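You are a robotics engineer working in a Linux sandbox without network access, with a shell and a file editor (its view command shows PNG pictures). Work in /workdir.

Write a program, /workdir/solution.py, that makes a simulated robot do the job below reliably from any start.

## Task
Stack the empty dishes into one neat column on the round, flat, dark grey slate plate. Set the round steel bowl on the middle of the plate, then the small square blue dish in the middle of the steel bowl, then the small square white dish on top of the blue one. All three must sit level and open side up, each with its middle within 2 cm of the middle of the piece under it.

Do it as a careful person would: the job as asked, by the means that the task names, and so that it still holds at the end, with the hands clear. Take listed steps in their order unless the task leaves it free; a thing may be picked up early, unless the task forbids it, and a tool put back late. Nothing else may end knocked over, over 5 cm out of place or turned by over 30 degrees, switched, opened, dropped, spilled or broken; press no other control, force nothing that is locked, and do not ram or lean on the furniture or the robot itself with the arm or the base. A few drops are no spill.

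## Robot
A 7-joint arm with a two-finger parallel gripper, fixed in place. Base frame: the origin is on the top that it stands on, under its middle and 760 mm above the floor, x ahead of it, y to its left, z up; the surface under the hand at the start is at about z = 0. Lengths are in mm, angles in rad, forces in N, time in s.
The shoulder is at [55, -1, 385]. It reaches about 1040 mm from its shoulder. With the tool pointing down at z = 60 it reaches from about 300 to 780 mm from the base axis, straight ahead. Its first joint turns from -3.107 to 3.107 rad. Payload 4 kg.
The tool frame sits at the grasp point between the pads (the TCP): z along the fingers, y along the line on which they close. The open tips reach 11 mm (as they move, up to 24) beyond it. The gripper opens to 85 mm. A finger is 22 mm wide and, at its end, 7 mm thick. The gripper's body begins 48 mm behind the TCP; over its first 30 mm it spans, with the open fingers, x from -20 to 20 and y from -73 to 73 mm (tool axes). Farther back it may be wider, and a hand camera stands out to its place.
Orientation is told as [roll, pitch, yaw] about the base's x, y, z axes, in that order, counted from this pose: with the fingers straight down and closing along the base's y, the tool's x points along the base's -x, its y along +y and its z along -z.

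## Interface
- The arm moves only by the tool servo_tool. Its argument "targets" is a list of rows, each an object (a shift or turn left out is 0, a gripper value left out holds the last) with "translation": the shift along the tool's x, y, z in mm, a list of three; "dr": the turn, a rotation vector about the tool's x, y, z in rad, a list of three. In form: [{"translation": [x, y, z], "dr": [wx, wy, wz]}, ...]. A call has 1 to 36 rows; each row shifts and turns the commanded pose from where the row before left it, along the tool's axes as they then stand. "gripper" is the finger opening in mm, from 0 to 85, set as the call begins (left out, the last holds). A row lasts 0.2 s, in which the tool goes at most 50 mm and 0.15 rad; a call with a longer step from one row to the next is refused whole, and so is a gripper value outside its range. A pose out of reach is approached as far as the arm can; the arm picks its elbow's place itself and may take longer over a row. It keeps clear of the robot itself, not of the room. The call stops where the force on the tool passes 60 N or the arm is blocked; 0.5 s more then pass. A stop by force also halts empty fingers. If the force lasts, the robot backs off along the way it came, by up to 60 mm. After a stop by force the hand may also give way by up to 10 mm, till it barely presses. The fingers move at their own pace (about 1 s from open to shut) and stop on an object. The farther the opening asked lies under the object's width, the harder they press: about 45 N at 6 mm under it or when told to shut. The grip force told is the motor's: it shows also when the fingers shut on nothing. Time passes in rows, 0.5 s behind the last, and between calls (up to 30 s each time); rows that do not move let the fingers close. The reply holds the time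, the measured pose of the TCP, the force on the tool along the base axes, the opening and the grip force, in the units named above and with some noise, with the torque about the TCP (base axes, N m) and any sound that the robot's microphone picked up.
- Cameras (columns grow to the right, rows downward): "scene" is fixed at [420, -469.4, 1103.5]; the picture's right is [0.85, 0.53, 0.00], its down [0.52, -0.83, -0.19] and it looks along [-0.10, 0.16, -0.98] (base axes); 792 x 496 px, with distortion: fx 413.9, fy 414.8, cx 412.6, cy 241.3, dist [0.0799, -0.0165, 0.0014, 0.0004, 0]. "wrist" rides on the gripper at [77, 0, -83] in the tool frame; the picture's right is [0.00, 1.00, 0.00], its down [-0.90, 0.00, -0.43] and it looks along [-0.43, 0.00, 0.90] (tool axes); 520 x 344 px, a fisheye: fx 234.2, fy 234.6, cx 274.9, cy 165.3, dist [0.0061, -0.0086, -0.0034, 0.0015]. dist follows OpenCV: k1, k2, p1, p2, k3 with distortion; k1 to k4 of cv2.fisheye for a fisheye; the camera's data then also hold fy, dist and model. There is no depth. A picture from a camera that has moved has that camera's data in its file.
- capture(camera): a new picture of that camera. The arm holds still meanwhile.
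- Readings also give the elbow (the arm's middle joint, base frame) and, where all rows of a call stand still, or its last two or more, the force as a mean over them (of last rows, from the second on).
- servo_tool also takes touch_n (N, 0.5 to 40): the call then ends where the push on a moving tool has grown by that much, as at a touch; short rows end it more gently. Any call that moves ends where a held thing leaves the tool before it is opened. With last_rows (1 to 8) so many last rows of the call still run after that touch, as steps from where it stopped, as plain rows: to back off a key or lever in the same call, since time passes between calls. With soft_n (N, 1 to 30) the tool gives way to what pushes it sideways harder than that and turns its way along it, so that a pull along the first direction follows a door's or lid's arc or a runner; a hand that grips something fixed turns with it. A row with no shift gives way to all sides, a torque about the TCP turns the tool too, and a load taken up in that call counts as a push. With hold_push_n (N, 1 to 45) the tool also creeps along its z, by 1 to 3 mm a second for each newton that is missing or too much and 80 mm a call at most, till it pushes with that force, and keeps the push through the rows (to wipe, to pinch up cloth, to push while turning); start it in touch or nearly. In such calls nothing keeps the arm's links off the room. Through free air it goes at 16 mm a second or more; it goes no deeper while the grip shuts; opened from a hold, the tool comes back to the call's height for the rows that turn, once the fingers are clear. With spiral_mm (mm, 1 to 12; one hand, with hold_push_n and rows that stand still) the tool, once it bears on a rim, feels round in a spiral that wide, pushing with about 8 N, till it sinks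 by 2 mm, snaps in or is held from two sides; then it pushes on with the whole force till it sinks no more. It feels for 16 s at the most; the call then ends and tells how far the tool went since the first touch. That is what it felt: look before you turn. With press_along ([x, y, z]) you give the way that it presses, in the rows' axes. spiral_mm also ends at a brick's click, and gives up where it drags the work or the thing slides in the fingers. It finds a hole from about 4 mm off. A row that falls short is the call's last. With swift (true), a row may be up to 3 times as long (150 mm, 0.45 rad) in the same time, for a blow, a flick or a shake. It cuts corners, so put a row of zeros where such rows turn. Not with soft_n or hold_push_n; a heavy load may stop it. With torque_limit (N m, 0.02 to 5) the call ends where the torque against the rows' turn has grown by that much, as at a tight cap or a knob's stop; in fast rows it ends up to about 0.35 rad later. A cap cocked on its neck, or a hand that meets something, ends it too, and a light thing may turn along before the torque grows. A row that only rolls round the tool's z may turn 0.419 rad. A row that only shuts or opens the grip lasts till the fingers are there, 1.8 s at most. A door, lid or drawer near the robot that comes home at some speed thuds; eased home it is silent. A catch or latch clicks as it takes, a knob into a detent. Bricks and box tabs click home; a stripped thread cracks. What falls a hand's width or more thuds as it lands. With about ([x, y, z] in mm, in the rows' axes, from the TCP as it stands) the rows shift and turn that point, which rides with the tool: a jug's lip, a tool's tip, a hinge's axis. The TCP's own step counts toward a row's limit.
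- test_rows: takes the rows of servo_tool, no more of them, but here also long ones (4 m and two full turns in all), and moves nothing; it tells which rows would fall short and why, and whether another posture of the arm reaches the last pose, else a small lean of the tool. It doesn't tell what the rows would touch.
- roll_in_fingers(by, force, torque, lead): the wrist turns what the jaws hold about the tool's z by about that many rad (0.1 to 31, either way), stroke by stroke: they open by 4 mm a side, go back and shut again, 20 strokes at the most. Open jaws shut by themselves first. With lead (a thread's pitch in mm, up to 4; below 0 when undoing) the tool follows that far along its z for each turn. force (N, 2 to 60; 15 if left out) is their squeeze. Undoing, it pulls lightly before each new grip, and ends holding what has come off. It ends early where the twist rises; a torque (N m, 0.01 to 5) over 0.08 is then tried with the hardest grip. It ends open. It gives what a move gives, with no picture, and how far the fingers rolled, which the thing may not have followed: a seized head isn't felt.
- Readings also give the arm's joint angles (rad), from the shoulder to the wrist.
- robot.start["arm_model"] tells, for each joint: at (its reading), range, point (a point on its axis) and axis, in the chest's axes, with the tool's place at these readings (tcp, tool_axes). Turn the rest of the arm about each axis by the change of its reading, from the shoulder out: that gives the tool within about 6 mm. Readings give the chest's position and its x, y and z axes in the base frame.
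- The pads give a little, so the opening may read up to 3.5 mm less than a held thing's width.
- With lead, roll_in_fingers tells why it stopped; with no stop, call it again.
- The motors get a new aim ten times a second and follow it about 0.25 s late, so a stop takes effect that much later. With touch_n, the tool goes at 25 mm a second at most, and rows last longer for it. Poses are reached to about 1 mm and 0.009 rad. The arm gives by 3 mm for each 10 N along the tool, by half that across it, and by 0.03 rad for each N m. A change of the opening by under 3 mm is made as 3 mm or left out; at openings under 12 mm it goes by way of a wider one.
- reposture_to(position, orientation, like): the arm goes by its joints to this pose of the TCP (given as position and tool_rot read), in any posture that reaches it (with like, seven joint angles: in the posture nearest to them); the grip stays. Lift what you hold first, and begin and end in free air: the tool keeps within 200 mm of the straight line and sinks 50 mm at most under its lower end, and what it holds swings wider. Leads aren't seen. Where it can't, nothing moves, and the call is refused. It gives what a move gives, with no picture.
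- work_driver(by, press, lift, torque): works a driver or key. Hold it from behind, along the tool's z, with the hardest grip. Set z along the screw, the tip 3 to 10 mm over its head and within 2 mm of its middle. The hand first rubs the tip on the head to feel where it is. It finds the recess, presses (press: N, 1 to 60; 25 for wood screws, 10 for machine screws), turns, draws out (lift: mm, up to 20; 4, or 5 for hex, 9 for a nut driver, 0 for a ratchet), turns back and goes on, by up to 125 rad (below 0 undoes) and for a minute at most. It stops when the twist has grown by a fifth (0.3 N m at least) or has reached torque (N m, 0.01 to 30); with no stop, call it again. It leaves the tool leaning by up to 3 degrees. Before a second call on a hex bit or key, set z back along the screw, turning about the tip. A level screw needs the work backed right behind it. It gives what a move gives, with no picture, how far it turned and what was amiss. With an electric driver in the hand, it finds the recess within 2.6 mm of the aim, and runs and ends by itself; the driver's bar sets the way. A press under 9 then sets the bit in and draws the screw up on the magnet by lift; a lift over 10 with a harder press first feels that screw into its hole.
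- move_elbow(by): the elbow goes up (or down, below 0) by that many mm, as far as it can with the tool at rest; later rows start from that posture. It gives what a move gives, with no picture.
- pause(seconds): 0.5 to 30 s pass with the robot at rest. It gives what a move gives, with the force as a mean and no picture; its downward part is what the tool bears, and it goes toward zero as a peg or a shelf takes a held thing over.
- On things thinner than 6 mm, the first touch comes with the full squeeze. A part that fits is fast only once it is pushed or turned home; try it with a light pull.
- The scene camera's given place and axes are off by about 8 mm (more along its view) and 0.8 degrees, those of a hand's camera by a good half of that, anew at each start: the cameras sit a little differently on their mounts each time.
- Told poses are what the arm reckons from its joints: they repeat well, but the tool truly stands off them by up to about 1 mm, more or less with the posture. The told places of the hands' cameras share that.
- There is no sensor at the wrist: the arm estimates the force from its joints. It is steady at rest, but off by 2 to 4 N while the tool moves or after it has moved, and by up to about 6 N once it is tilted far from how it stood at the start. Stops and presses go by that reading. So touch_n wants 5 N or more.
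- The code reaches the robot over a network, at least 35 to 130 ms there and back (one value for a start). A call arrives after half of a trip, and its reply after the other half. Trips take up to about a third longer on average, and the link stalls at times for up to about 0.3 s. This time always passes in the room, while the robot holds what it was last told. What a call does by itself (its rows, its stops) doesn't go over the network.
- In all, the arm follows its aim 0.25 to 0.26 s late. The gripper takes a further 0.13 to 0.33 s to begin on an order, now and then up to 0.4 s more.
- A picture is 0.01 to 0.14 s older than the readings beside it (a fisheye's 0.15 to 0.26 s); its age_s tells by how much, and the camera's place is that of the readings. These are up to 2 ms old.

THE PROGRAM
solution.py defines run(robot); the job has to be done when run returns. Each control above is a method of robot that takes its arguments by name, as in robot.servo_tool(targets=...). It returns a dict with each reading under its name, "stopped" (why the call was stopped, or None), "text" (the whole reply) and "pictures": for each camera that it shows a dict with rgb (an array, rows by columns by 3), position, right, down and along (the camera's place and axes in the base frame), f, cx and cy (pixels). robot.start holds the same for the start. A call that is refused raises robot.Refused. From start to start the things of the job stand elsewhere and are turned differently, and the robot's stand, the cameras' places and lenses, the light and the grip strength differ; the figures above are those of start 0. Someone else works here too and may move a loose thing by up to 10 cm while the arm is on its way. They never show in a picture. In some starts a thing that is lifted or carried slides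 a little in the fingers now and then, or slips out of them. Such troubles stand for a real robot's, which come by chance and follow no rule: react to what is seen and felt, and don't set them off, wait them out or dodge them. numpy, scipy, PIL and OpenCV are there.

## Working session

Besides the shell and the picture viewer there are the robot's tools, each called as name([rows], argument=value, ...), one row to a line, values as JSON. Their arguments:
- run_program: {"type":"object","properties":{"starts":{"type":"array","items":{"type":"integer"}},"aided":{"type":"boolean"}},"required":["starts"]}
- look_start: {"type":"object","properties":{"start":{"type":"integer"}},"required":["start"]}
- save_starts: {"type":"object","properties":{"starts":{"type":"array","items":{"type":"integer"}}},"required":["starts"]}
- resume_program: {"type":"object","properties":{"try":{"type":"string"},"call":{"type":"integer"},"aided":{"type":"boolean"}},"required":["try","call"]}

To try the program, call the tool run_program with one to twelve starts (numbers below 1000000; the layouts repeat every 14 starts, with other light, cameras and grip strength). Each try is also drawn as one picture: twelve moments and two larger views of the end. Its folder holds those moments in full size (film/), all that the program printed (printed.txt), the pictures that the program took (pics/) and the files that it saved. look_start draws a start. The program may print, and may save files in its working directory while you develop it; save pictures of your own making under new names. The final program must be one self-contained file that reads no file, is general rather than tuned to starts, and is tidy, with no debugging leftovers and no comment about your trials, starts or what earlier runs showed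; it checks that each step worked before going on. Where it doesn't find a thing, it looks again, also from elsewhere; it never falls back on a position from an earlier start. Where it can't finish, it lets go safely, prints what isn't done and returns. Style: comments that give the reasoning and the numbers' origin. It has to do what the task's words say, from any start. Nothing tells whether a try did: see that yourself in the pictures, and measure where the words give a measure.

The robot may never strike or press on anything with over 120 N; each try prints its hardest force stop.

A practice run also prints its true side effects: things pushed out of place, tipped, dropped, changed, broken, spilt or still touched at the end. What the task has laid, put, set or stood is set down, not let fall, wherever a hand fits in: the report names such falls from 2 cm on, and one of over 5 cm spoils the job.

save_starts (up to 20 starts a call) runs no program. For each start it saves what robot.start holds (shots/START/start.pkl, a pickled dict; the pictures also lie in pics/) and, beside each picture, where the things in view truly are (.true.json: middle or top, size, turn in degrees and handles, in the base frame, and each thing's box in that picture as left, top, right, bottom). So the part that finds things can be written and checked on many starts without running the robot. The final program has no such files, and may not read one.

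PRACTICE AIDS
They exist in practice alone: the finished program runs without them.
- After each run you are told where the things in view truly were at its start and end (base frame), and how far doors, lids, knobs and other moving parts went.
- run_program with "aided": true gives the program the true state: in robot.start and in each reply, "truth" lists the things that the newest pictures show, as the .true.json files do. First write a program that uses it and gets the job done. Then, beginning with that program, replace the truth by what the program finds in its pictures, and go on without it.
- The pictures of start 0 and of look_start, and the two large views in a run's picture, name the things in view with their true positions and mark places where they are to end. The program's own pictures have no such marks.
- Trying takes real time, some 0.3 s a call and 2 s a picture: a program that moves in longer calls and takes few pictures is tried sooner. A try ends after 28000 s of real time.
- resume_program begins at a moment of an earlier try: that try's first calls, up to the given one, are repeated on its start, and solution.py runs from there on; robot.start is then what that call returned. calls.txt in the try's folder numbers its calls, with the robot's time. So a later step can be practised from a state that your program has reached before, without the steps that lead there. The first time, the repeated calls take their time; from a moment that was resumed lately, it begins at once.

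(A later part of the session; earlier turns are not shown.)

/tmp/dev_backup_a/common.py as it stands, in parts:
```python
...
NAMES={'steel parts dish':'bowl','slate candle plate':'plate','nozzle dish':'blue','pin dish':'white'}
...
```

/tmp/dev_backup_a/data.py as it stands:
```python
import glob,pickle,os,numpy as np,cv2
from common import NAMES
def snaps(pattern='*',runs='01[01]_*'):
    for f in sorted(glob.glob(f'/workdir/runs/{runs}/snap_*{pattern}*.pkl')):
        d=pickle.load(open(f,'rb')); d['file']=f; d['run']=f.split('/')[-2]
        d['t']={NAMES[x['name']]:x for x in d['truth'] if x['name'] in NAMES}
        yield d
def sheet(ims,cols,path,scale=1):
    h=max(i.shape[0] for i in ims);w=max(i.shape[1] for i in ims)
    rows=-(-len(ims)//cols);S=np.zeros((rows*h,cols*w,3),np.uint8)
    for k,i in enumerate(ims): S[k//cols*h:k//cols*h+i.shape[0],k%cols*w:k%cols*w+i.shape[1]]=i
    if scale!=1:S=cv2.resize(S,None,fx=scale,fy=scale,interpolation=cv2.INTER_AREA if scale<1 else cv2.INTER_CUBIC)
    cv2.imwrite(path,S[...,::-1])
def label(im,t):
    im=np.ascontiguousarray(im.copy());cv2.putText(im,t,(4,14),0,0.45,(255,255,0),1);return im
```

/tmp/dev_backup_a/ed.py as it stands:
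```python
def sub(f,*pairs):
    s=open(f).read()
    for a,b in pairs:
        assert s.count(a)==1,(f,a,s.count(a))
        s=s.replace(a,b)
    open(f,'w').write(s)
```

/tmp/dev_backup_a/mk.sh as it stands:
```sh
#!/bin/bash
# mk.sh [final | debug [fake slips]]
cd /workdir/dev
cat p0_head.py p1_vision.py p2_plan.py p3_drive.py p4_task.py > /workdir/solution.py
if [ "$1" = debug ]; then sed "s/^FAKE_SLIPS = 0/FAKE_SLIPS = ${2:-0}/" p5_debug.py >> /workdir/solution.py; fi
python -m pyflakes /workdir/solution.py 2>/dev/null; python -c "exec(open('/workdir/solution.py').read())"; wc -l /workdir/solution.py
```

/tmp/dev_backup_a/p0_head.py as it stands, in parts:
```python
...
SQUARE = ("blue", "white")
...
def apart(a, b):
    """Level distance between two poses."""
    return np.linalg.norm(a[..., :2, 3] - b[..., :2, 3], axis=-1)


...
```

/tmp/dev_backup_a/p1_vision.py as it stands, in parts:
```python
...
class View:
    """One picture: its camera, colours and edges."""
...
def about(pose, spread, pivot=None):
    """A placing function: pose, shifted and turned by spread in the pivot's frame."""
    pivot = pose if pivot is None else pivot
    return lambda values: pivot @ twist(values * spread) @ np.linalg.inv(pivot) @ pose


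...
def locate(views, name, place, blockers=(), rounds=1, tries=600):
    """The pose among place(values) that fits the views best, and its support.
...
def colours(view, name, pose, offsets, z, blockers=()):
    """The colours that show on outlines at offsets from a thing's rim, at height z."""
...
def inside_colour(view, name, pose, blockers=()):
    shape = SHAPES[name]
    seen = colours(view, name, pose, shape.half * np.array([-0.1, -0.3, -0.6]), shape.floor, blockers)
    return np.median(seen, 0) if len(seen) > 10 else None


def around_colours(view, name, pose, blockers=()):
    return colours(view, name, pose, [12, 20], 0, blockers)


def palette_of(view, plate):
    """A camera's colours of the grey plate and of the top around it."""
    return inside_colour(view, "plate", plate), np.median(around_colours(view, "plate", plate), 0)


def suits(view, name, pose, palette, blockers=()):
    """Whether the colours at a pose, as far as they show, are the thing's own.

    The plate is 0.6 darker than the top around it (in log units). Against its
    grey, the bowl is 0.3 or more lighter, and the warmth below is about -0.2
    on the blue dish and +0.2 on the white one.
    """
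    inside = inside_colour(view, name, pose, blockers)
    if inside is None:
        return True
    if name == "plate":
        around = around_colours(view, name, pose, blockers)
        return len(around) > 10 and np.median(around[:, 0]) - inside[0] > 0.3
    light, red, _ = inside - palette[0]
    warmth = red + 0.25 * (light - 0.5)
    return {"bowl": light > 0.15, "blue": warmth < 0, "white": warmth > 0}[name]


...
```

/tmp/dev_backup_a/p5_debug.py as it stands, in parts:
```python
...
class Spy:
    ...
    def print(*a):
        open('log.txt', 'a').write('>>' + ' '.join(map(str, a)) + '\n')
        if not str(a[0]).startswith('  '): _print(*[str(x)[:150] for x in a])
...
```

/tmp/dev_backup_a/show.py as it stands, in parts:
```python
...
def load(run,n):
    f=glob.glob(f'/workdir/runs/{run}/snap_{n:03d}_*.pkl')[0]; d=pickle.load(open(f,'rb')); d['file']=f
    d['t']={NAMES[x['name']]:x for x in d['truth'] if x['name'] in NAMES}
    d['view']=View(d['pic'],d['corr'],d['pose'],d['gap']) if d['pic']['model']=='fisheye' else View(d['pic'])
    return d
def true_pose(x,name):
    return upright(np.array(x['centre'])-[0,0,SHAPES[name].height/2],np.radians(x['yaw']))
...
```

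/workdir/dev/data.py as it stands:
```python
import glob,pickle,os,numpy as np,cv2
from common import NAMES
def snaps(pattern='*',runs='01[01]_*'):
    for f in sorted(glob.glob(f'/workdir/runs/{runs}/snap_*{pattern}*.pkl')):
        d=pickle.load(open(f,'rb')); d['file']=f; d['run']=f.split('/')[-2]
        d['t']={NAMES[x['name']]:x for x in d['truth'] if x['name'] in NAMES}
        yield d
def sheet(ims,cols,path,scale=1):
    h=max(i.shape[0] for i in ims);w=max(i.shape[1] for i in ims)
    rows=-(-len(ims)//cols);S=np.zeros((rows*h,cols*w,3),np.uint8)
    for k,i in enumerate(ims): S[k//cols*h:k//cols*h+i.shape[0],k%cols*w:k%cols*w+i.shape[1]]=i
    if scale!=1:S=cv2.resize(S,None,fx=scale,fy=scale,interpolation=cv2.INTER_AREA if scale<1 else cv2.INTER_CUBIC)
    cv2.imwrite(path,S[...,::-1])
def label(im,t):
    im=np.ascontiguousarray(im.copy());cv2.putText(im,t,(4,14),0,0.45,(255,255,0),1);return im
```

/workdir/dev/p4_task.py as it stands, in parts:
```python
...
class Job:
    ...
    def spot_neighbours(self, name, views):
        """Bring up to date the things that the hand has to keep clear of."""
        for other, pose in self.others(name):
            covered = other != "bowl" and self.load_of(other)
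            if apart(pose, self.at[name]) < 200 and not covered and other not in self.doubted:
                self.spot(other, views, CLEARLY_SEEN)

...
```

```bash
cd /workdir; grep ">>" runs/020_start209/log.txt | cut -c1-170; for r in 201 206 207; do echo $r; grep ">>" runs/020_start$r/log.txt | cut -c1-130; done; ls runs/020_start209 | grep snap | tr '\n' ' '
```

```text
>>  #1 spot plate True 1 true [488.0, -34.0, 3.0] tilt 0 err [-5.4 -0.9 -0. ] yaw -0 tilt 0
>>  #12 spot blue True 1 true [698.0, 104.0, 7.0] tilt 0 err [-4.3 -2.   0. ] yaw -1 tilt 0
>>Trouble: stopped in row 6: the held thing left the tool; the commanded pose is now the measured one
>>  #17 spot blue True 2 true [688.0, 113.0, 7.0] tilt 0 err [1.4 0.4 0. ] yaw 1 tilt 0
>>  #28 spot blue False 1 true [491.0, -38.0, 27.0] tilt 0 err [ 0.3 -2.9  0. ] yaw 1 tilt 0
>>  #29 hold white true [504.0, 6.0, 79.0] tilt 0 err [ 0.7  0.5 -4.1] yaw 0 tilt 0
>>  #29 spot blue False 1 true [491.0, -38.0, 27.0] tilt 0 err [ 0.3 -2.9  0. ] yaw 1 tilt 0
>>Trouble: the blue is not where it was
>>  #31 spot white True 1 true [866.0, 4.0, 7.0] tilt 0 err [-3.7 -2.3  0. ] yaw 1 tilt 0
>>  #33 spot blue True 2 true [491.0, -38.0, 27.0] tilt 0 err [ 0.1 -0.5  0. ] yaw -0 tilt 0
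>>  #33 spot bowl True 2 true [490.0, -37.0, 27.0] tilt 0 err [-1.2 -0.6 -0. ] yaw 0 tilt 0
>>  #37 spot blue False 1 true [491.0, -38.0, 27.0] tilt 0 err [ 0.1 -0.5  0. ] yaw -0 tilt 0
>>  #38 spot blue False 1 true [491.0, -38.0, 27.0] tilt 0 err [ 0.1 -0.5  0. ] yaw -0 tilt 0
>>Trouble: the blue is not where it was
>>  #39 hold white true [863.0, 4.0, 20.0] tilt 9 err [-1.3  0.4 -0.4] yaw -0 tilt -8
>>  #42 spot blue True 2 true [491.0, -38.0, 27.0] tilt 0 err [-0.1 -0.9  0. ] yaw 0 tilt 0
>>  #42 spot bowl True 2 true [490.0, -37.0, 27.0] tilt 0 err [-0.9 -0.7 -0. ] yaw 0 tilt 0
>>Trouble: stopped in row 7: the held thing left the tool; the commanded pose is now the measured one
>>  #47 spot white True 2 true [847.0, -2.0, 7.0] tilt 0 err [-1.9 -0.2  0. ] yaw 0 tilt 0
>>  #50 hold white true [845.0, -5.0, 25.0] tilt 0 err [-3.   2.9 -2.7] yaw -1 tilt 1
>>  #51 spot blue False 1 true [491.0, -38.0, 27.0] tilt 0 err [-0.1 -0.9  0. ] yaw 0 tilt 0
>>  #52 hold white true [445.0, -25.0, 80.0] tilt 0 err [-2.8  1.4 -6. ] yaw 1 tilt 1
>>  #53 hold white true [492.0, -41.0, 63.0] tilt 1 err [-1.9  1.5 -7. ] yaw 1 tilt -1
>>  #56 spot bowl True 2 true [490.0, -37.0, 27.0] tilt 0 err [-0.7 -0.3  0. ] yaw 0 tilt 0
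>>  #56 spot white True 2 true [493.0, -40.0, 41.0] tilt 0 err [-1.3 -0.4  0. ] yaw -0 tilt 0
>>  #56 spot plate False 2 true [488.0, -34.0, 3.0] tilt 0 err [-0.4 -2.3  0. ] yaw -0 tilt 0
>>Done: bowl, blue dish and white dish are stacked on the plate.
>>END [('bowl', [490.0, -37.0, 27.0], 0), ('plate', [488.0, -34.0, 3.0], 0), ('blue', [492.0, -38.0, 27.0], 0), ('white', [493.0, -40.0, 41.0], 0)] cpu 136
201
>>  #1 spot plate True 1 true [340.0, 272.0, 3.0] tilt 0 err [-2.7 -8.5  0. ] yaw 0 tilt 0
>>  #2 spot plate True 1 true [340.0, 272.0, 3.0] tilt 0 err [-9.5 -1.  -0. ] yaw 0 tilt 0
>>  reposture [ 1.4  0.7  0.8  2.1 -0.7  0.7 -0.5] [ 0.8  0.5 -0.   2.   0.   0.6 -1.2]
>>  #3 spot plate True 1 true [340.0, 272.0, 3.0] tilt 0 err [-6.3  8.5  0. ] yaw 0 tilt 0
>>Trouble: stopped in row 21: the held thing left the tool; the commanded pose is now the measured one
>>  #10 spot bowl True 2 true [495.0, 471.0, 21.0] tilt 0 err [-1.5  0.9 -0. ] yaw -0 tilt 0
>>  #17 spot blue True 1 true [199.0, 361.0, 7.0] tilt 0 err [-3.   2.8  0. ] yaw -0 tilt 0
>>  #18 spot blue True 1 true [199.0, 361.0, 7.0] tilt 0 err [-3.   2.7  0. ] yaw -0 tilt 0
>>  #24 spot bowl True 1 true [340.0, 274.0, 27.0] tilt 0 err [-3.3  3.3  0. ] yaw -0 tilt 0
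>>  #24 spot blue False 1 true [339.0, 273.0, 27.0] tilt 0 err [-1.1 -0.8  0. ] yaw -1 tilt 0
>>  #25 spot blue False 1 true [339.0, 273.0, 27.0] tilt 0 err [-1.1 -0.8  0. ] yaw -1 tilt 0
>>  reposture [ 0.2  0.7 -0.9  2.   0.8  0.8 -0. ] [ 0.8  0.5 -0.   2.   0.   0.6  0.7]
>>  #32 spot bowl True 2 true [340.0, 274.0, 27.0] tilt 0 err [-0.9  0.1 -0. ] yaw -0 tilt 0
>>  #32 spot white True 2 true [336.0, 272.0, 41.0] tilt 0 err [-1.  -0.8  0. ] yaw -0 tilt 0
>>  #32 spot plate False 2 true [340.0, 272.0, 3.0] tilt 0 err [-0.3 -0.1 -0. ] yaw 0 tilt 0
>>Done: bowl, blue dish and white dish are stacked on the plate.
>>END [('bowl', [340.0, 274.0, 27.0], 0), ('plate', [340.0, 272.0, 3.0], 0), ('blue', [340.0, 273.0, 27.0], 0), ('white', [336.0, 
206
>>  reposture [ 0.5  0.6 -0.7  1.7  0.5  1.   0.8] [ 0.9  0.5 -0.   1.7  0.   0.9  1.2]
>>  #1 spot plate True 1 true [317.0, 390.0, 3.0] tilt 0 err [-4.4 -1.5 -0. ] yaw 0 tilt 0
>>  #12 spot white True 1 true [359.0, 242.0, 7.0] tilt 0 err [-4.5 -1.   0. ] yaw -0 tilt 0
>>  #13 spot white True 1 true [359.0, 242.0, 7.0] tilt 0 err [-3.8 -1.7  0. ] yaw -0 tilt 0
>>Trouble: stopped in row 4: the held thing left the tool; the commanded pose is now the measured one
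>>  #16 spot blue True 2 true [284.0, 71.0, 7.0] tilt 0 err [-0.5 -0.2 -0. ] yaw 1 tilt 0
>>  #16 spot white True 2 true [359.0, 242.0, 7.0] tilt 0 err [-4.1 -1.3  0. ] yaw 0 tilt 0
>>  #17 spot white True 1 true [359.0, 242.0, 7.0] tilt 0 err [-4.  -1.5  0. ] yaw -0 tilt 0
>>  #26 spot blue False 1 true [315.0, 390.0, 27.0] tilt 0 err [-3.4 -1.2  0. ] yaw 0 tilt 0
>>  #31 spot bowl True 2 true [315.0, 392.0, 27.0] tilt 0 err [-1.  -1.3  0. ] yaw 0 tilt 0
>>  #31 spot white True 2 true [314.0, 390.0, 41.0] tilt 0 err [-0.6 -1.7  0. ] yaw 1 tilt 0
>>  #31 spot plate False 2 true [317.0, 390.0, 3.0] tilt 0 err [-1.6 -0.9  0. ] yaw 0 tilt 0
>>Done: bowl, blue dish and white dish are stacked on the plate.
>>END [('bowl', [315.0, 392.0, 27.0], 0), ('plate', [317.0, 390.0, 3.0], 0), ('blue', [315.0, 390.0, 27.0], 0), ('white', [314.0, 
207
>>  #2 spot plate True 1 true [576.0, 525.0, 3.0] tilt 0 err [ 3.6 -2.3  0. ] yaw -0 tilt 0
>>  #3 spot plate True 1 true [576.0, 525.0, 3.0] tilt 0 err [-0.4 -4.1 -0. ] yaw -0 tilt 0
>>  #8 spot plate False 1 true [576.0, 525.0, 3.0] tilt 0 err [ 0.3 -0.6 -0. ] yaw -0 tilt 0
>>  #21 spot blue False 1 true [576.0, 526.0, 27.0] tilt 0 err [-0.9  0.6  0. ] yaw -0 tilt 0
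>>  #26 spot bowl True 2 true [576.0, 526.0, 27.0] tilt 0 err [ 0.5 -0.6  0. ] yaw -0 tilt 0
>>  #26 spot white True 2 true [572.0, 528.0, 41.0] tilt 0 err [ 1.  -1.1  0. ] yaw 1 tilt 0
>>  #26 spot plate False 2 true [576.0, 526.0, 3.0] tilt 0 err [ 0.1 -1.9 -0. ] yaw -0 tilt 0
>>Done: bowl, blue dish and white dish are stacked on the plate.
>>END [('bowl', [576.0, 526.0, 27.0], 0), ('plate', [576.0, 526.0, 3.0], 0), ('blue', [576.0, 526.0, 27.0], 0), ('white', [572.0, 
snap_001_look_down_on-calibrate.pkl snap_002_look_down_on-calibrate.pkl snap_003_look_down_on-calibrate.pkl snap_004_calibrate-step.pkl snap_005_pick-step.pkl snap_006_pick-step.pkl snap_007_pick-step.pkl snap_008_check_hold-new.pkl snap_009_check_hold-new.pkl snap_010_check_hold-new.pkl snap_011_set_down-step.pkl snap_012_pick-step.pkl snap_013_pick-step.pkl snap_014_pick-step.pkl snap_015_check_hold-new.pkl snap_016_look_down_on-find.pkl snap_017_look_down_on-find.pkl snap_018_pick-step.pkl snap_019_pick-step.pkl snap_020_check_hold-new.pkl snap_021_check_hold-new.pkl snap_022_check_hold-new.pkl snap_023_set_down-step.pkl snap_024_pick-step.pkl snap_025_pick-step.pkl snap_026_pick-step.pkl snap_027_check_hold-new.pkl snap_028_check_hold-new.pkl snap_029_check_hold-new.pkl snap_030_check_hold-new.pkl snap_031_set_down-put_back.pkl snap_032_look_down_on-find.pkl snap_033_look_down_on-find.pkl snap_034_pick-step.pkl snap_035_pick-step.pkl snap_036_check_hold-new.pkl snap_037_check_hold-new.pkl snap_038_check_hold-new.pkl snap_039_check_hold-new.pkl snap_040_set_down-put_back.pkl snap_041_look_down_on-find.pkl snap_042_look_down_on-find.pkl snap_043_pick-step.pkl snap_044_pick-step.pkl snap_045_check_hold-new.pkl snap_046_look_down_on-find.pkl snap_047_look_down_on-find.pkl snap_048_pick-step.pkl snap_049_pick-step.pkl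 snap_050_check_hold-new.pkl snap_051_check_hold-new.pkl snap_052_check_hold-new.pkl snap_053_check_hold-new.pkl snap_054_set_down-step.pkl snap_055_look_down_on-check_stack.pkl snap_056_look_down_on-check_stack.pkl 
```

```bash
cd /workdir/dev; python show.py 020_start209:28,29,38,39,52 020_start201:25
```

```text
(no output)
```

View /tmp/s.png

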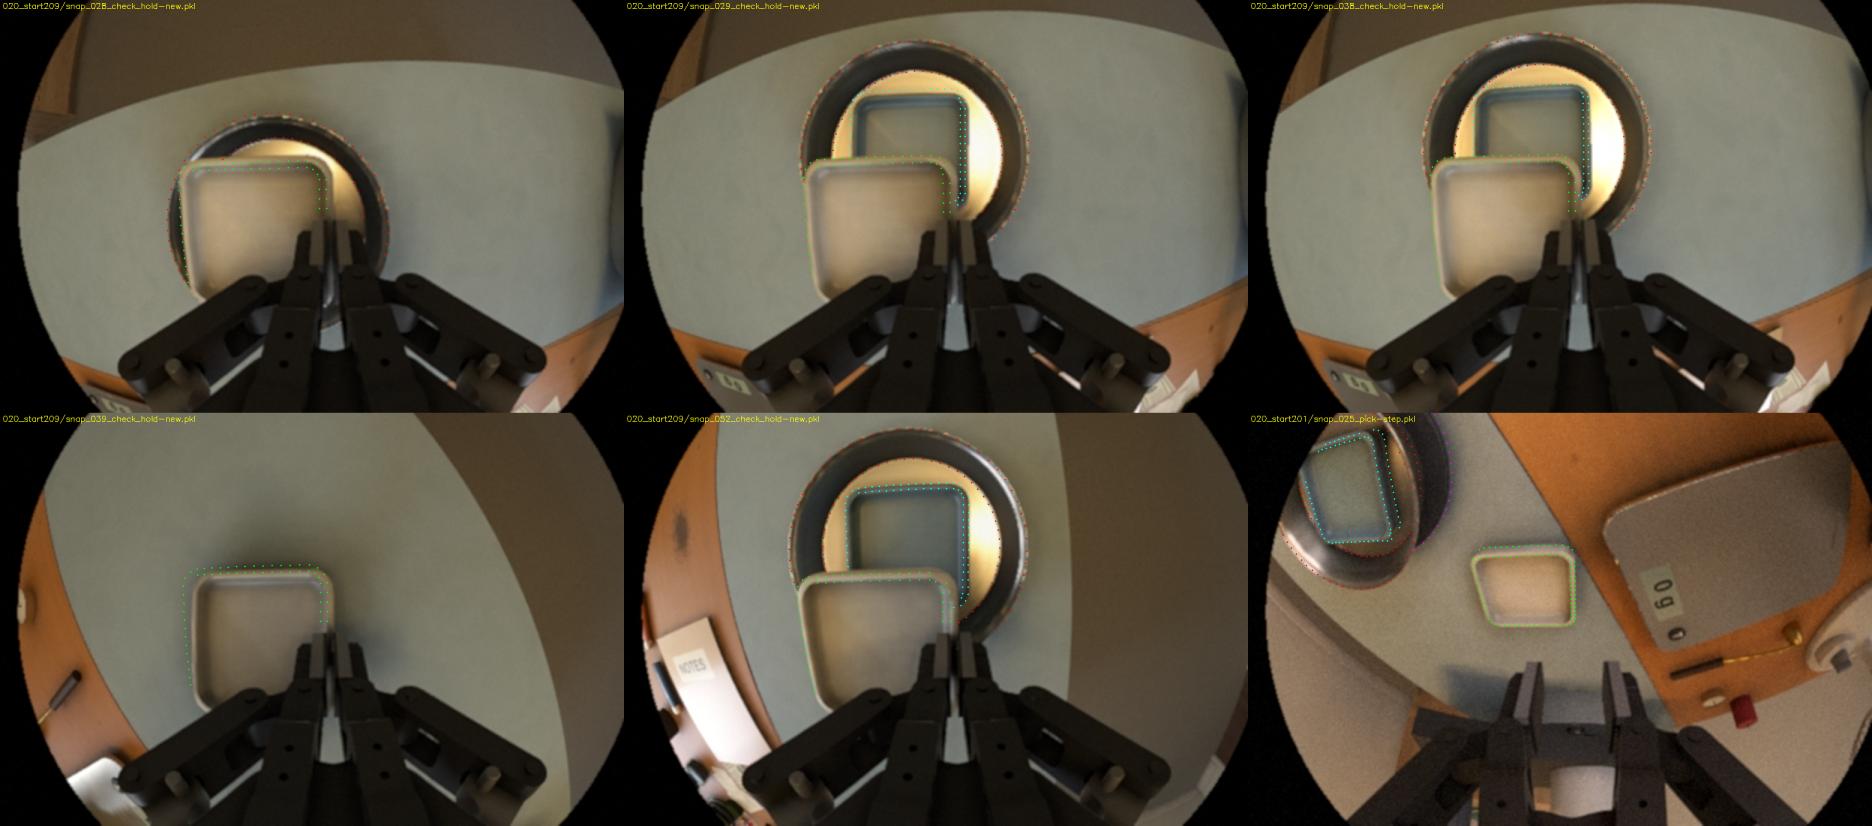

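```bash
cd /workdir/dev; cat > t11.py <<'EOF'
from show import *
from multiprocessing import Pool
np.set_printoptions(precision=2,suppress=True,linewidth=170)
def one(f):
    run,k=f.split('/')[-2],int(f.split('snap_')[1][:3])
    try: d=load(run,k)
    except Exception: return []
    if d['pic']['model']!='fisheye' or 'wrist' not in d.get('pal',{}): return []
    out=[]
    T={n:true_pose(x,n) for n,x in d['t'].items()}
    for n in SQUARE:
        if n not in T or d['t'][n]['tilt']>2 or d['held']==n: continue
        if np.linalg.norm(T[n][:3,3]-d['view'].pose[:3,3])>330: continue
        bl=[(m,p) for m,p in T.items() if m!=n]
        if d['held'] and d['held'] not in T: continue
        fl=colours(d['view'],n,T[n],40*np.array([-0.1,-0.3,-0.6]),4,bl)
        rim=colours(d['view'],n,T[n],[-2,-5],12,bl)
        if len(fl)<=10 or len(rim)<=10: continue
        out.append((run,k,n,fl-d['pal']['wrist'][0],rim-d['pal']['wrist'][0],d['pal']['wrist'][1]-d['pal']['wrist'][0]))
    return out
if __name__=='__main__':
    fs=[f for f in sorted(glob.glob('/workdir/runs/0*/snap_*.pkl')) if f.split('/')[-2]>='012']
    with Pool(2) as p: R=sum(p.map(one,fs),[])
    pickle.dump(R,open('/tmp/col.pkl','wb')); print(len(R))
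EOF
python t11.py; python - <<'EOF'
import pickle,numpy as np
np.set_printoptions(precision=2,suppress=True,linewidth=170)
R=pickle.load(open('/tmp/col.pkl','rb'))
def w(c,k=0.25): return c[:,1]+k*(c[:,0]-0.5)
for tag,f in [('floor med',lambda r:np.median(w(r[3]))),('floor q25',lambda r:np.quantile(w(r[3]),.25)),('floor q10',lambda r:np.quantile(w(r[3]),.1)),('rim med',lambda r:np.median(w(r[4]))),('rim q25',lambda r:np.quantile(w(r[4]),.25)),('rim med k0',lambda r:np.median(w(r[4],0))),('rim q25 k0',lambda r:np.quantile(w(r[4],0),.25)),('rim q25 k.15',lambda r:np.quantile(w(r[4],0.15),.25))]:
    s=''
    for n in ('blue','white'):
        v=np.array([f(r) for r in R if r[2]==n]); s+=f' {n} {len(v)} {np.quantile(v,[0,.01,.05,.5,.95,.99,1])}'
    print(tag,s)
v=sorted([(round(float(np.median(w(r[3]))),2),r[0],r[1],len(r[3])) for r in R if r[2]=='blue'])[-8:]; print(v)
v=sorted([(round(float(np.median(w(r[3]))),2),r[0],r[1],len(r[3])) for r in R if r[2]=='white'])[:8]; print(v)
EOF
```

```text
630
floor med  blue 342 [-0.5  -0.46 -0.39 -0.18 -0.04  0.05  0.2 ] white 288 [0.04 0.05 0.09 0.19 0.26 0.3  0.38]
floor q25  blue 342 [-0.56 -0.53 -0.43 -0.25 -0.1   0.    0.05] white 288 [-0.04 -0.03  0.01  0.13  0.19  0.22  0.24]
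floor q10  blue 342 [-0.6  -0.57 -0.47 -0.31 -0.15 -0.08  0.  ] white 288 [-0.25 -0.16 -0.09  0.05  0.12  0.15  0.22]
rim med  blue 342 [-0.44 -0.4  -0.36 -0.24 -0.07  0.01  0.14] white 288 [0.02 0.04 0.07 0.13 0.22 0.27 0.28]
rim q25  blue 342 [-0.53 -0.45 -0.42 -0.31 -0.14 -0.05  0.02] white 288 [-0.04 -0.02  0.    0.07  0.16  0.22  0.24]
rim med k0  blue 342 [-0.31 -0.31 -0.27 -0.16  0.03  0.21  0.31] white 288 [-0.01 -0.01  0.02  0.1   0.2   0.29  0.31]
rim q25 k0  blue 342 [-0.39 -0.37 -0.35 -0.25 -0.07  0.16  0.24] white 288 [-0.09 -0.08 -0.05  0.03  0.12  0.17  0.21]
rim q25 k.15  blue 342 [-0.44 -0.41 -0.38 -0.28 -0.12  0.02  0.11] white 288 [-0.04 -0.03 -0.01  0.06  0.15  0.21  0.22]
[(-0.0, '018_start206', 38, 11), (0.01, '016_start20', 24, 115), (0.01, '016_start20', 38, 78), (0.05, '016_start20', 56, 12), (0.06, '016_start10', 40, 144), (0.1, '020_start209', 29, 80), (0.13, '020_start209', 38, 85), (0.2, '016_start10', 54, 13)]
[(0.04, '012_start1', 76, 19), (0.04, '018_start206', 23, 81), (0.05, '016_start20', 18, 27), (0.05, '018_start202', 19, 25), (0.05, '018_start206', 22, 89), (0.06, '016_start10', 19, 51), (0.06, '016_start10', 23, 69), (0.06, '020_start206', 10, 94)]
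```

```bash
cd /workdir/dev; python - <<'EOF'
import pickle,numpy as np,itertools
np.set_printoptions(precision=2,suppress=True,linewidth=170)
R=pickle.load(open('/tmp/col.pkl','rb'))
R=[r for r in R if len(r[3])>=25]
y=np.array([r[2]=='white' for r in R]); print(len(R))
res=[]
for part in ('floor','rim','both'):
  for q in (.1,.25,.35,.5):
    for k in (0,.1,.15,.2,.25,.3,.4):
      for g in (-1,-.5,0,.5,1):
        def pts(r): return r[3] if part=='floor' else r[4] if part=='rim' else np.r_[r[3],r[4]]
        v=np.array([np.quantile(pts(r)@[k,1,g],q) for r in R])
        b,w=v[~y],v[y]
        res.append(((w.min()-b.max())/(np.median(w)-np.median(b)),(np.quantile(w,.02)-np.quantile(b,.98))/(np.median(w)-np.median(b)),part,q,k,g,np.round([np.median(b),b.max(),w.min(),np.median(w)],2)))
for r in sorted(res,key=lambda r:-r[0])[:12]: print(np.round(r[:2],2),*r[2:])
print()
for r in res:
    if r[2:6]==('floor',.5,.25,0): print(np.round(r[:2],2),*r[2:])
EOF
```

```text
589
[0.33 0.43] rim 0.25 0.3 -1 [-0.24 -0.05  0.1   0.21]
[0.33 0.41] rim 0.25 0.25 -1 [-0.24 -0.06  0.08  0.18]
[0.3  0.41] rim 0.25 0.2 -1 [-0.25 -0.07  0.05  0.15]
[0.29 0.42] rim 0.35 0.2 -1 [-0.22 -0.02  0.09  0.17]
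[0.28 0.4 ] both 0.25 0.2 -1 [-0.21 -0.05  0.06  0.17]
[0.28 0.35] rim 0.35 0.15 -1 [-0.23 -0.05  0.05  0.13]
[0.27 0.37] rim 0.25 0.3 -0.5 [-0.21 -0.01  0.11  0.22]
[0.27 0.4 ] both 0.25 0.25 -1 [-0.2  -0.03  0.07  0.2 ]
[0.27 0.43] rim 0.35 0.25 -1 [-0.21  0.    0.11  0.2 ]
[0.26 0.37] rim 0.25 0.25 -0.5 [-0.22 -0.02  0.08  0.19]
[0.25 0.38] rim 0.25 0.15 -1 [-0.26 -0.07  0.02  0.12]
[0.25 0.39] both 0.25 0.15 -1 [-0.22 -0.06  0.03  0.13]

[-0.25  0.2 ] floor 0.5 0.25 0 [-0.06  0.25  0.16  0.31]
```

```bash
cd /workdir/dev; cat data.py | head -50; cat > t12.py <<'EOF'
from show import *
import json
out=[]
for k in range(80):
    s=pickle.load(open(f'/workdir/shots/{k}/start.pkl','rb'))
    j=json.load(open(glob.glob(f'/workdir/shots/{k}/pics/*scene.true.json')[0]))
    if isinstance(j,dict): j=j.get('things',j)
    T={NAMES[x['name']]:true_pose(x,NAMES[x['name']]) for x in j if x['name'] in NAMES}
    v=View(s['pictures']['scene'])
    if 'plate' not in T: continue
    F={n:locate([v],n,about(p,[10,10,0,0,0,.05]),(),3) for n,p in T.items()}
    pal=palette_of(v,F['plate'][0])
    for n in SQUARE:
        if n in F and F[n][1]>0.25:
            P=F[n][0]
            out.append((k,0,n,colours(v,n,P,40*np.array([-0.1,-0.3,-0.6]),4)-pal[0],colours(v,n,P,[-2,-5],12)-pal[0],pal[1]-pal[0]))
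pickle.dump(out,open('/tmp/cols.pkl','wb')); print(len(out))
EOF
python t12.py; python - <<'EOF'
import pickle,numpy as np,itertools
np.set_printoptions(precision=2,suppress=True,linewidth=170)
A=[r for r in pickle.load(open('/tmp/col.pkl','rb')) if len(r[3])>=25]; B=pickle.load(open('/tmp/cols.pkl','rb'))
res=[]
for part in ('floor','rim','both'):
  for q in (.15,.25,.35,.5):
    for k in (.1,.15,.2,.25,.3,.4):
      for g in (-2,-1.5,-1,-.5,0):
        def pts(r): return r[3] if part=='floor' else r[4] if part=='rim' else np.r_[r[3],r[4]]
        row=[]
        for R in (A,B):
            y=np.array([r[2]=='white' for r in R]); v=np.array([np.quantile(pts(r)@[k,1,g],q) for r in R]); b,w=v[~y],v[y]
            row.append([np.median(b),b.max(),w.min(),np.median(w)])
        row=np.array(row)
        res.append(((row[:,2].min()-row[:,1].max())/(row[:,3]-row[:,0]).mean(),part,q,k,g,row[0],row[1]))
for r in sorted(res,key=lambda r:-r[0])[:14]: print(np.round(r[0],2),*r[1:])
for r in res:
    if r[1:5]==('floor',.5,.25,0): print(np.round(r[0],2),*r[1:])
EOF
```

```text
import glob,pickle,os,numpy as np,cv2
from common import NAMES
def snaps(pattern='*',runs='01[01]_*'):
    for f in sorted(glob.glob(f'/workdir/runs/{runs}/snap_*{pattern}*.pkl')):
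        d=pickle.load(open(f,'rb')); d['file']=f; d['run']=f.split('/')[-2]
        d['t']={NAMES[x['name']]:x for x in d['truth'] if x['name'] in NAMES}
        yield d
def sheet(ims,cols,path,scale=1):
    h=max(i.shape[0] for i in ims);w=max(i.shape[1] for i in ims)
    rows=-(-len(ims)//cols);S=np.zeros((rows*h,cols*w,3),np.uint8)
    for k,i in enumerate(ims): S[k//cols*h:k//cols*h+i.shape[0],k%cols*w:k%cols*w+i.shape[1]]=i
    if scale!=1:S=cv2.resize(S,None,fx=scale,fy=scale,interpolation=cv2.INTER_AREA if scale<1 else cv2.INTER_CUBIC)
    cv2.imwrite(path,S[...,::-1])
def label(im,t):
    im=np.ascontiguousarray(im.copy());cv2.putText(im,t,(4,14),0,0.45,(255,255,0),1);return im
155
0.43 rim 0.25 0.25 -2 [-0.3  -0.12  0.07  0.16] [-0.23 -0.15  0.08  0.17]
0.42 rim 0.25 0.2 -2 [-0.3  -0.13  0.05  0.13] [-0.24 -0.17  0.06  0.14]
0.42 rim 0.25 0.25 -1.5 [-0.27 -0.1   0.08  0.17] [-0.2  -0.12  0.09  0.18]
0.42 rim 0.25 0.15 -2 [-0.31 -0.15  0.02  0.1 ] [-0.25 -0.19  0.03  0.11]
0.4 rim 0.25 0.2 -1.5 [-0.28 -0.11  0.05  0.14] [-0.21 -0.14  0.06  0.15]
0.4 rim 0.25 0.3 -2 [-0.29 -0.11  0.07  0.19] [-0.22 -0.14  0.11  0.2 ]
0.39 rim 0.25 0.3 -1.5 [-0.27 -0.08  0.09  0.2 ] [-0.19 -0.1   0.12  0.21]
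0.39 both 0.25 0.2 -2 [-0.26 -0.11  0.04  0.15] [-0.23 -0.17  0.07  0.15]
0.39 rim 0.35 0.15 -2 [-0.28 -0.11  0.04  0.12] [-0.24 -0.17  0.04  0.12]
0.39 rim 0.35 0.2 -2 [-0.27 -0.08  0.07  0.15] [-0.22 -0.15  0.07  0.15]
0.36 both 0.25 0.25 -2 [-0.25 -0.1   0.05  0.18] [-0.22 -0.15  0.1   0.19]
0.36 rim 0.15 0.25 -2 [-0.33 -0.15  0.01  0.14] [-0.26 -0.18  0.05  0.16]
0.36 rim 0.25 0.3 -1 [-0.24 -0.05  0.1   0.21] [-0.16 -0.07  0.12  0.22]
0.35 both 0.25 0.15 -2 [-0.27 -0.11  0.02  0.12] [-0.24 -0.19  0.04  0.12]
-0.25 floor 0.5 0.25 0 [-0.06  0.25  0.16  0.31] [-0.04  0.05  0.21  0.32]
```

```bash
cd /workdir/dev; python - <<'EOF'
from ed import sub
sub('p1_vision.py',
('''    The plate is 0.6 darker than the top around it (in log units). Against its
    grey, the bowl is 0.3 or more lighter, and the warmth below is about -0.2
    on the blue dish and +0.2 on the white one.
    """
    inside = inside_colour(view, name, pose, blockers)
    if inside is None:
        return True
    if name == "plate":
        around = around_colours(view, name, pose, blockers)
        return len(around) > 10 and np.median(around[:, 0]) - inside[0] > 0.3
    light, red, _ = inside - palette[0]
    warmth = red + 0.25 * (light - 0.5)
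    return {"bowl": light > 0.15, "blue": warmth < 0, "white": warmth > 0}[name]
''','''    The plate is 0.6 darker than the top around it (in log units), and the bowl
    0.3 or more lighter than the plate. Against the plate's grey, the warmth of a
    dish's rim is about -0.25 if it is blue and +0.2 if it is white; the lamp's
    sheen only adds to it, so the lower quartile is taken.
    """
    if name in SQUARE:
        warmth = (colours(view, name, pose, [-2, -5], 12, blockers) - palette[0]) @ [0.25, 1, -2]
        return len(warmth) <= 10 or (np.quantile(warmth, 0.25) > -0.02) == (name == "white")
    inside, around = inside_colour(view, name, pose, blockers), around_colours(view, name, pose, blockers)
    if inside is None:
        return True
    if name == "plate":
        return len(around) > 10 and np.median(around[:, 0]) - inside[0] > 0.3
    return inside[0] - palette[0][0] > 0.15
'''))
sub('p4_task.py',
('''            if apart(pose, self.at[name]) < 200 and not covered and other not in self.doubted:
''','''            near = apart(pose, self.at[name]) < 200 and other not in self.doubted
            if near and not covered and "wrist" in self.palettes:
'''))
EOF
./mk.sh debug; cat sv2.py | head -40; python - <<'EOF'
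import cv2,numpy as np
print(cv2.remap(np.zeros((5,5,3),np.float32),np.zeros((1,3),np.float32),np.zeros((1,3),np.float32),1).shape)
print((np.zeros((0,3))-np.ones(3))@[0.25,1,-2])
EOF
```

```text
1408 /workdir/solution.py
from show import *
import show
from common import jobtruth
import multiprocessing as mp, functools
def one(s):
    st=pickle.load(open(f'/workdir/shots/{s}/start.pkl','rb')); v=View(st['pictures']['scene']); T=jobtruth(s); out=[]
    cache={k:search(v,k,[0,0],1150) for k in ('plate','bowl','blue')}; cache['white']=cache['blue']
    G['search']=lambda view,name,m,r: cache[name]
    pal=palette_of(v,survey(v,'plate',None)[0])
    for name in SHAPES:
        G['search']=lambda view,n,m,r: [c for c in cache[n] if n not in T or np.linalg.norm(c[1][:2,3]-T[n]['centre'][:2])>60]
        P,r=survey(v,name,pal)
        out.append((name,s,round(float(r),2),None if P is None else P[:2,3].round().tolist()))
    return out
if __name__=='__main__':
    R=sum(mp.Pool(2).map(one,range(80)),[])
    for n in SHAPES: print(n,sorted([(r,s,e) for k,s,r,e in R if k==n])[::-1][:6])
(1, 3, 3)
[]
```

```bash
cd /workdir/dev; cat sv.py; (time python sv.py) 2>&1 | cut -c1-600
```

```text
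from show import *
from common import *
import multiprocessing as mp
def one(s):
    st=pickle.load(open(f'/workdir/shots/{s}/start.pkl','rb')); v=View(st['pictures']['scene']); T=jobtruth(s); out=[];pal=None
    for name in SHAPES:
        P,r=survey(v,name,pal)
        if name=='plate': pal=palette_of(v,P)
        e=np.linalg.norm(P[:2,3]-T[name]['centre'][:2]) if name in T and P is not None else 999
        out.append((name,s,round(float(r),2),round(float(e))))
    return out
if __name__=='__main__':
    R=sum(mp.Pool(2).map(one,range(80)),[])
    for n in SHAPES:
        print(n,'true',sorted([(r,s,e) for k,s,r,e in R if k==n and e<55])[:7],'\n   false',sorted([(r,s,e) for k,s,r,e in R if k==n and e>=55])[::-1][:7])
plate true [(0.77, 77, 8), (1.02, 7, 29), (1.1, 27, 7), (1.14, 56, 7), (1.19, 17, 2), (1.19, 38, 11), (1.22, 31, 18)] 
   false []
bowl true [(0.89, 4, 23), (0.92, 18, 12), (0.93, 3, 7), (0.93, 42, 22), (0.95, 14, 21), (0.96, 2, 38), (0.97, 63, 13)] 
   false [(0.45, 21, 180)]
blue true [(0.8, 36, 28), (0.9, 38, 8), (0.93, 50, 16), (0.94, 10, 3), (0.96, 66, 23), (0.97, 15, 10), (0.97, 27, 6)] 
   false []
white true [(0.63, 49, 6), (0.68, 77, 13), (0.98, 32, 16), (0.99, 4, 14), (1.01, 75, 25), (1.02, 60, 15), (1.05, 44, 17)] 
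   false [(0.59, 79, 857), (0.44, 35, 258)]

real	4m4.545s
user	7m26.707s
sys	0m27.242s
```

```bash
cd /workdir/dev; (time python sv2.py) 2>&1 | cut -c1-600
```

```text
plate [(0.68, 65, [-326.0, -9.0]), (0.65, 26, [57.0, -361.0]), (0.6, 36, [-533.0, -470.0]), (0.58, 79, [-282.0, 0.0]), (0.58, 4, [-310.0, -420.0]), (0.55, 59, [635.0, 784.0])]
bowl [(0.62, 16, [335.0, -236.0]), (0.58, 46, [571.0, 74.0]), (0.58, 34, [319.0, 78.0]), (0.56, 62, [342.0, 82.0]), (0.55, 67, [202.0, 319.0]), (0.55, 65, [-695.0, -196.0])]
blue [(0.81, 65, [-637.0, -269.0]), (0.78, 75, [240.0, -701.0]), (0.76, 0, [-631.0, -295.0]), (0.72, 49, [-477.0, -613.0]), (0.72, 19, [189.0, -633.0]), (0.71, 9, [-617.0, -298.0])]
white [(0.68, 77, [402.0, -791.0]), (0.68, 26, [424.0, -590.0]), (0.68, 19, [245.0, -560.0]), (0.67, 71, [807.0, -102.0]), (0.66, 7, [815.0, -165.0]), (0.65, 25, [542.0, -425.0])]

real	2m26.167s
user	4m28.187s
sys	0m16.697s
```

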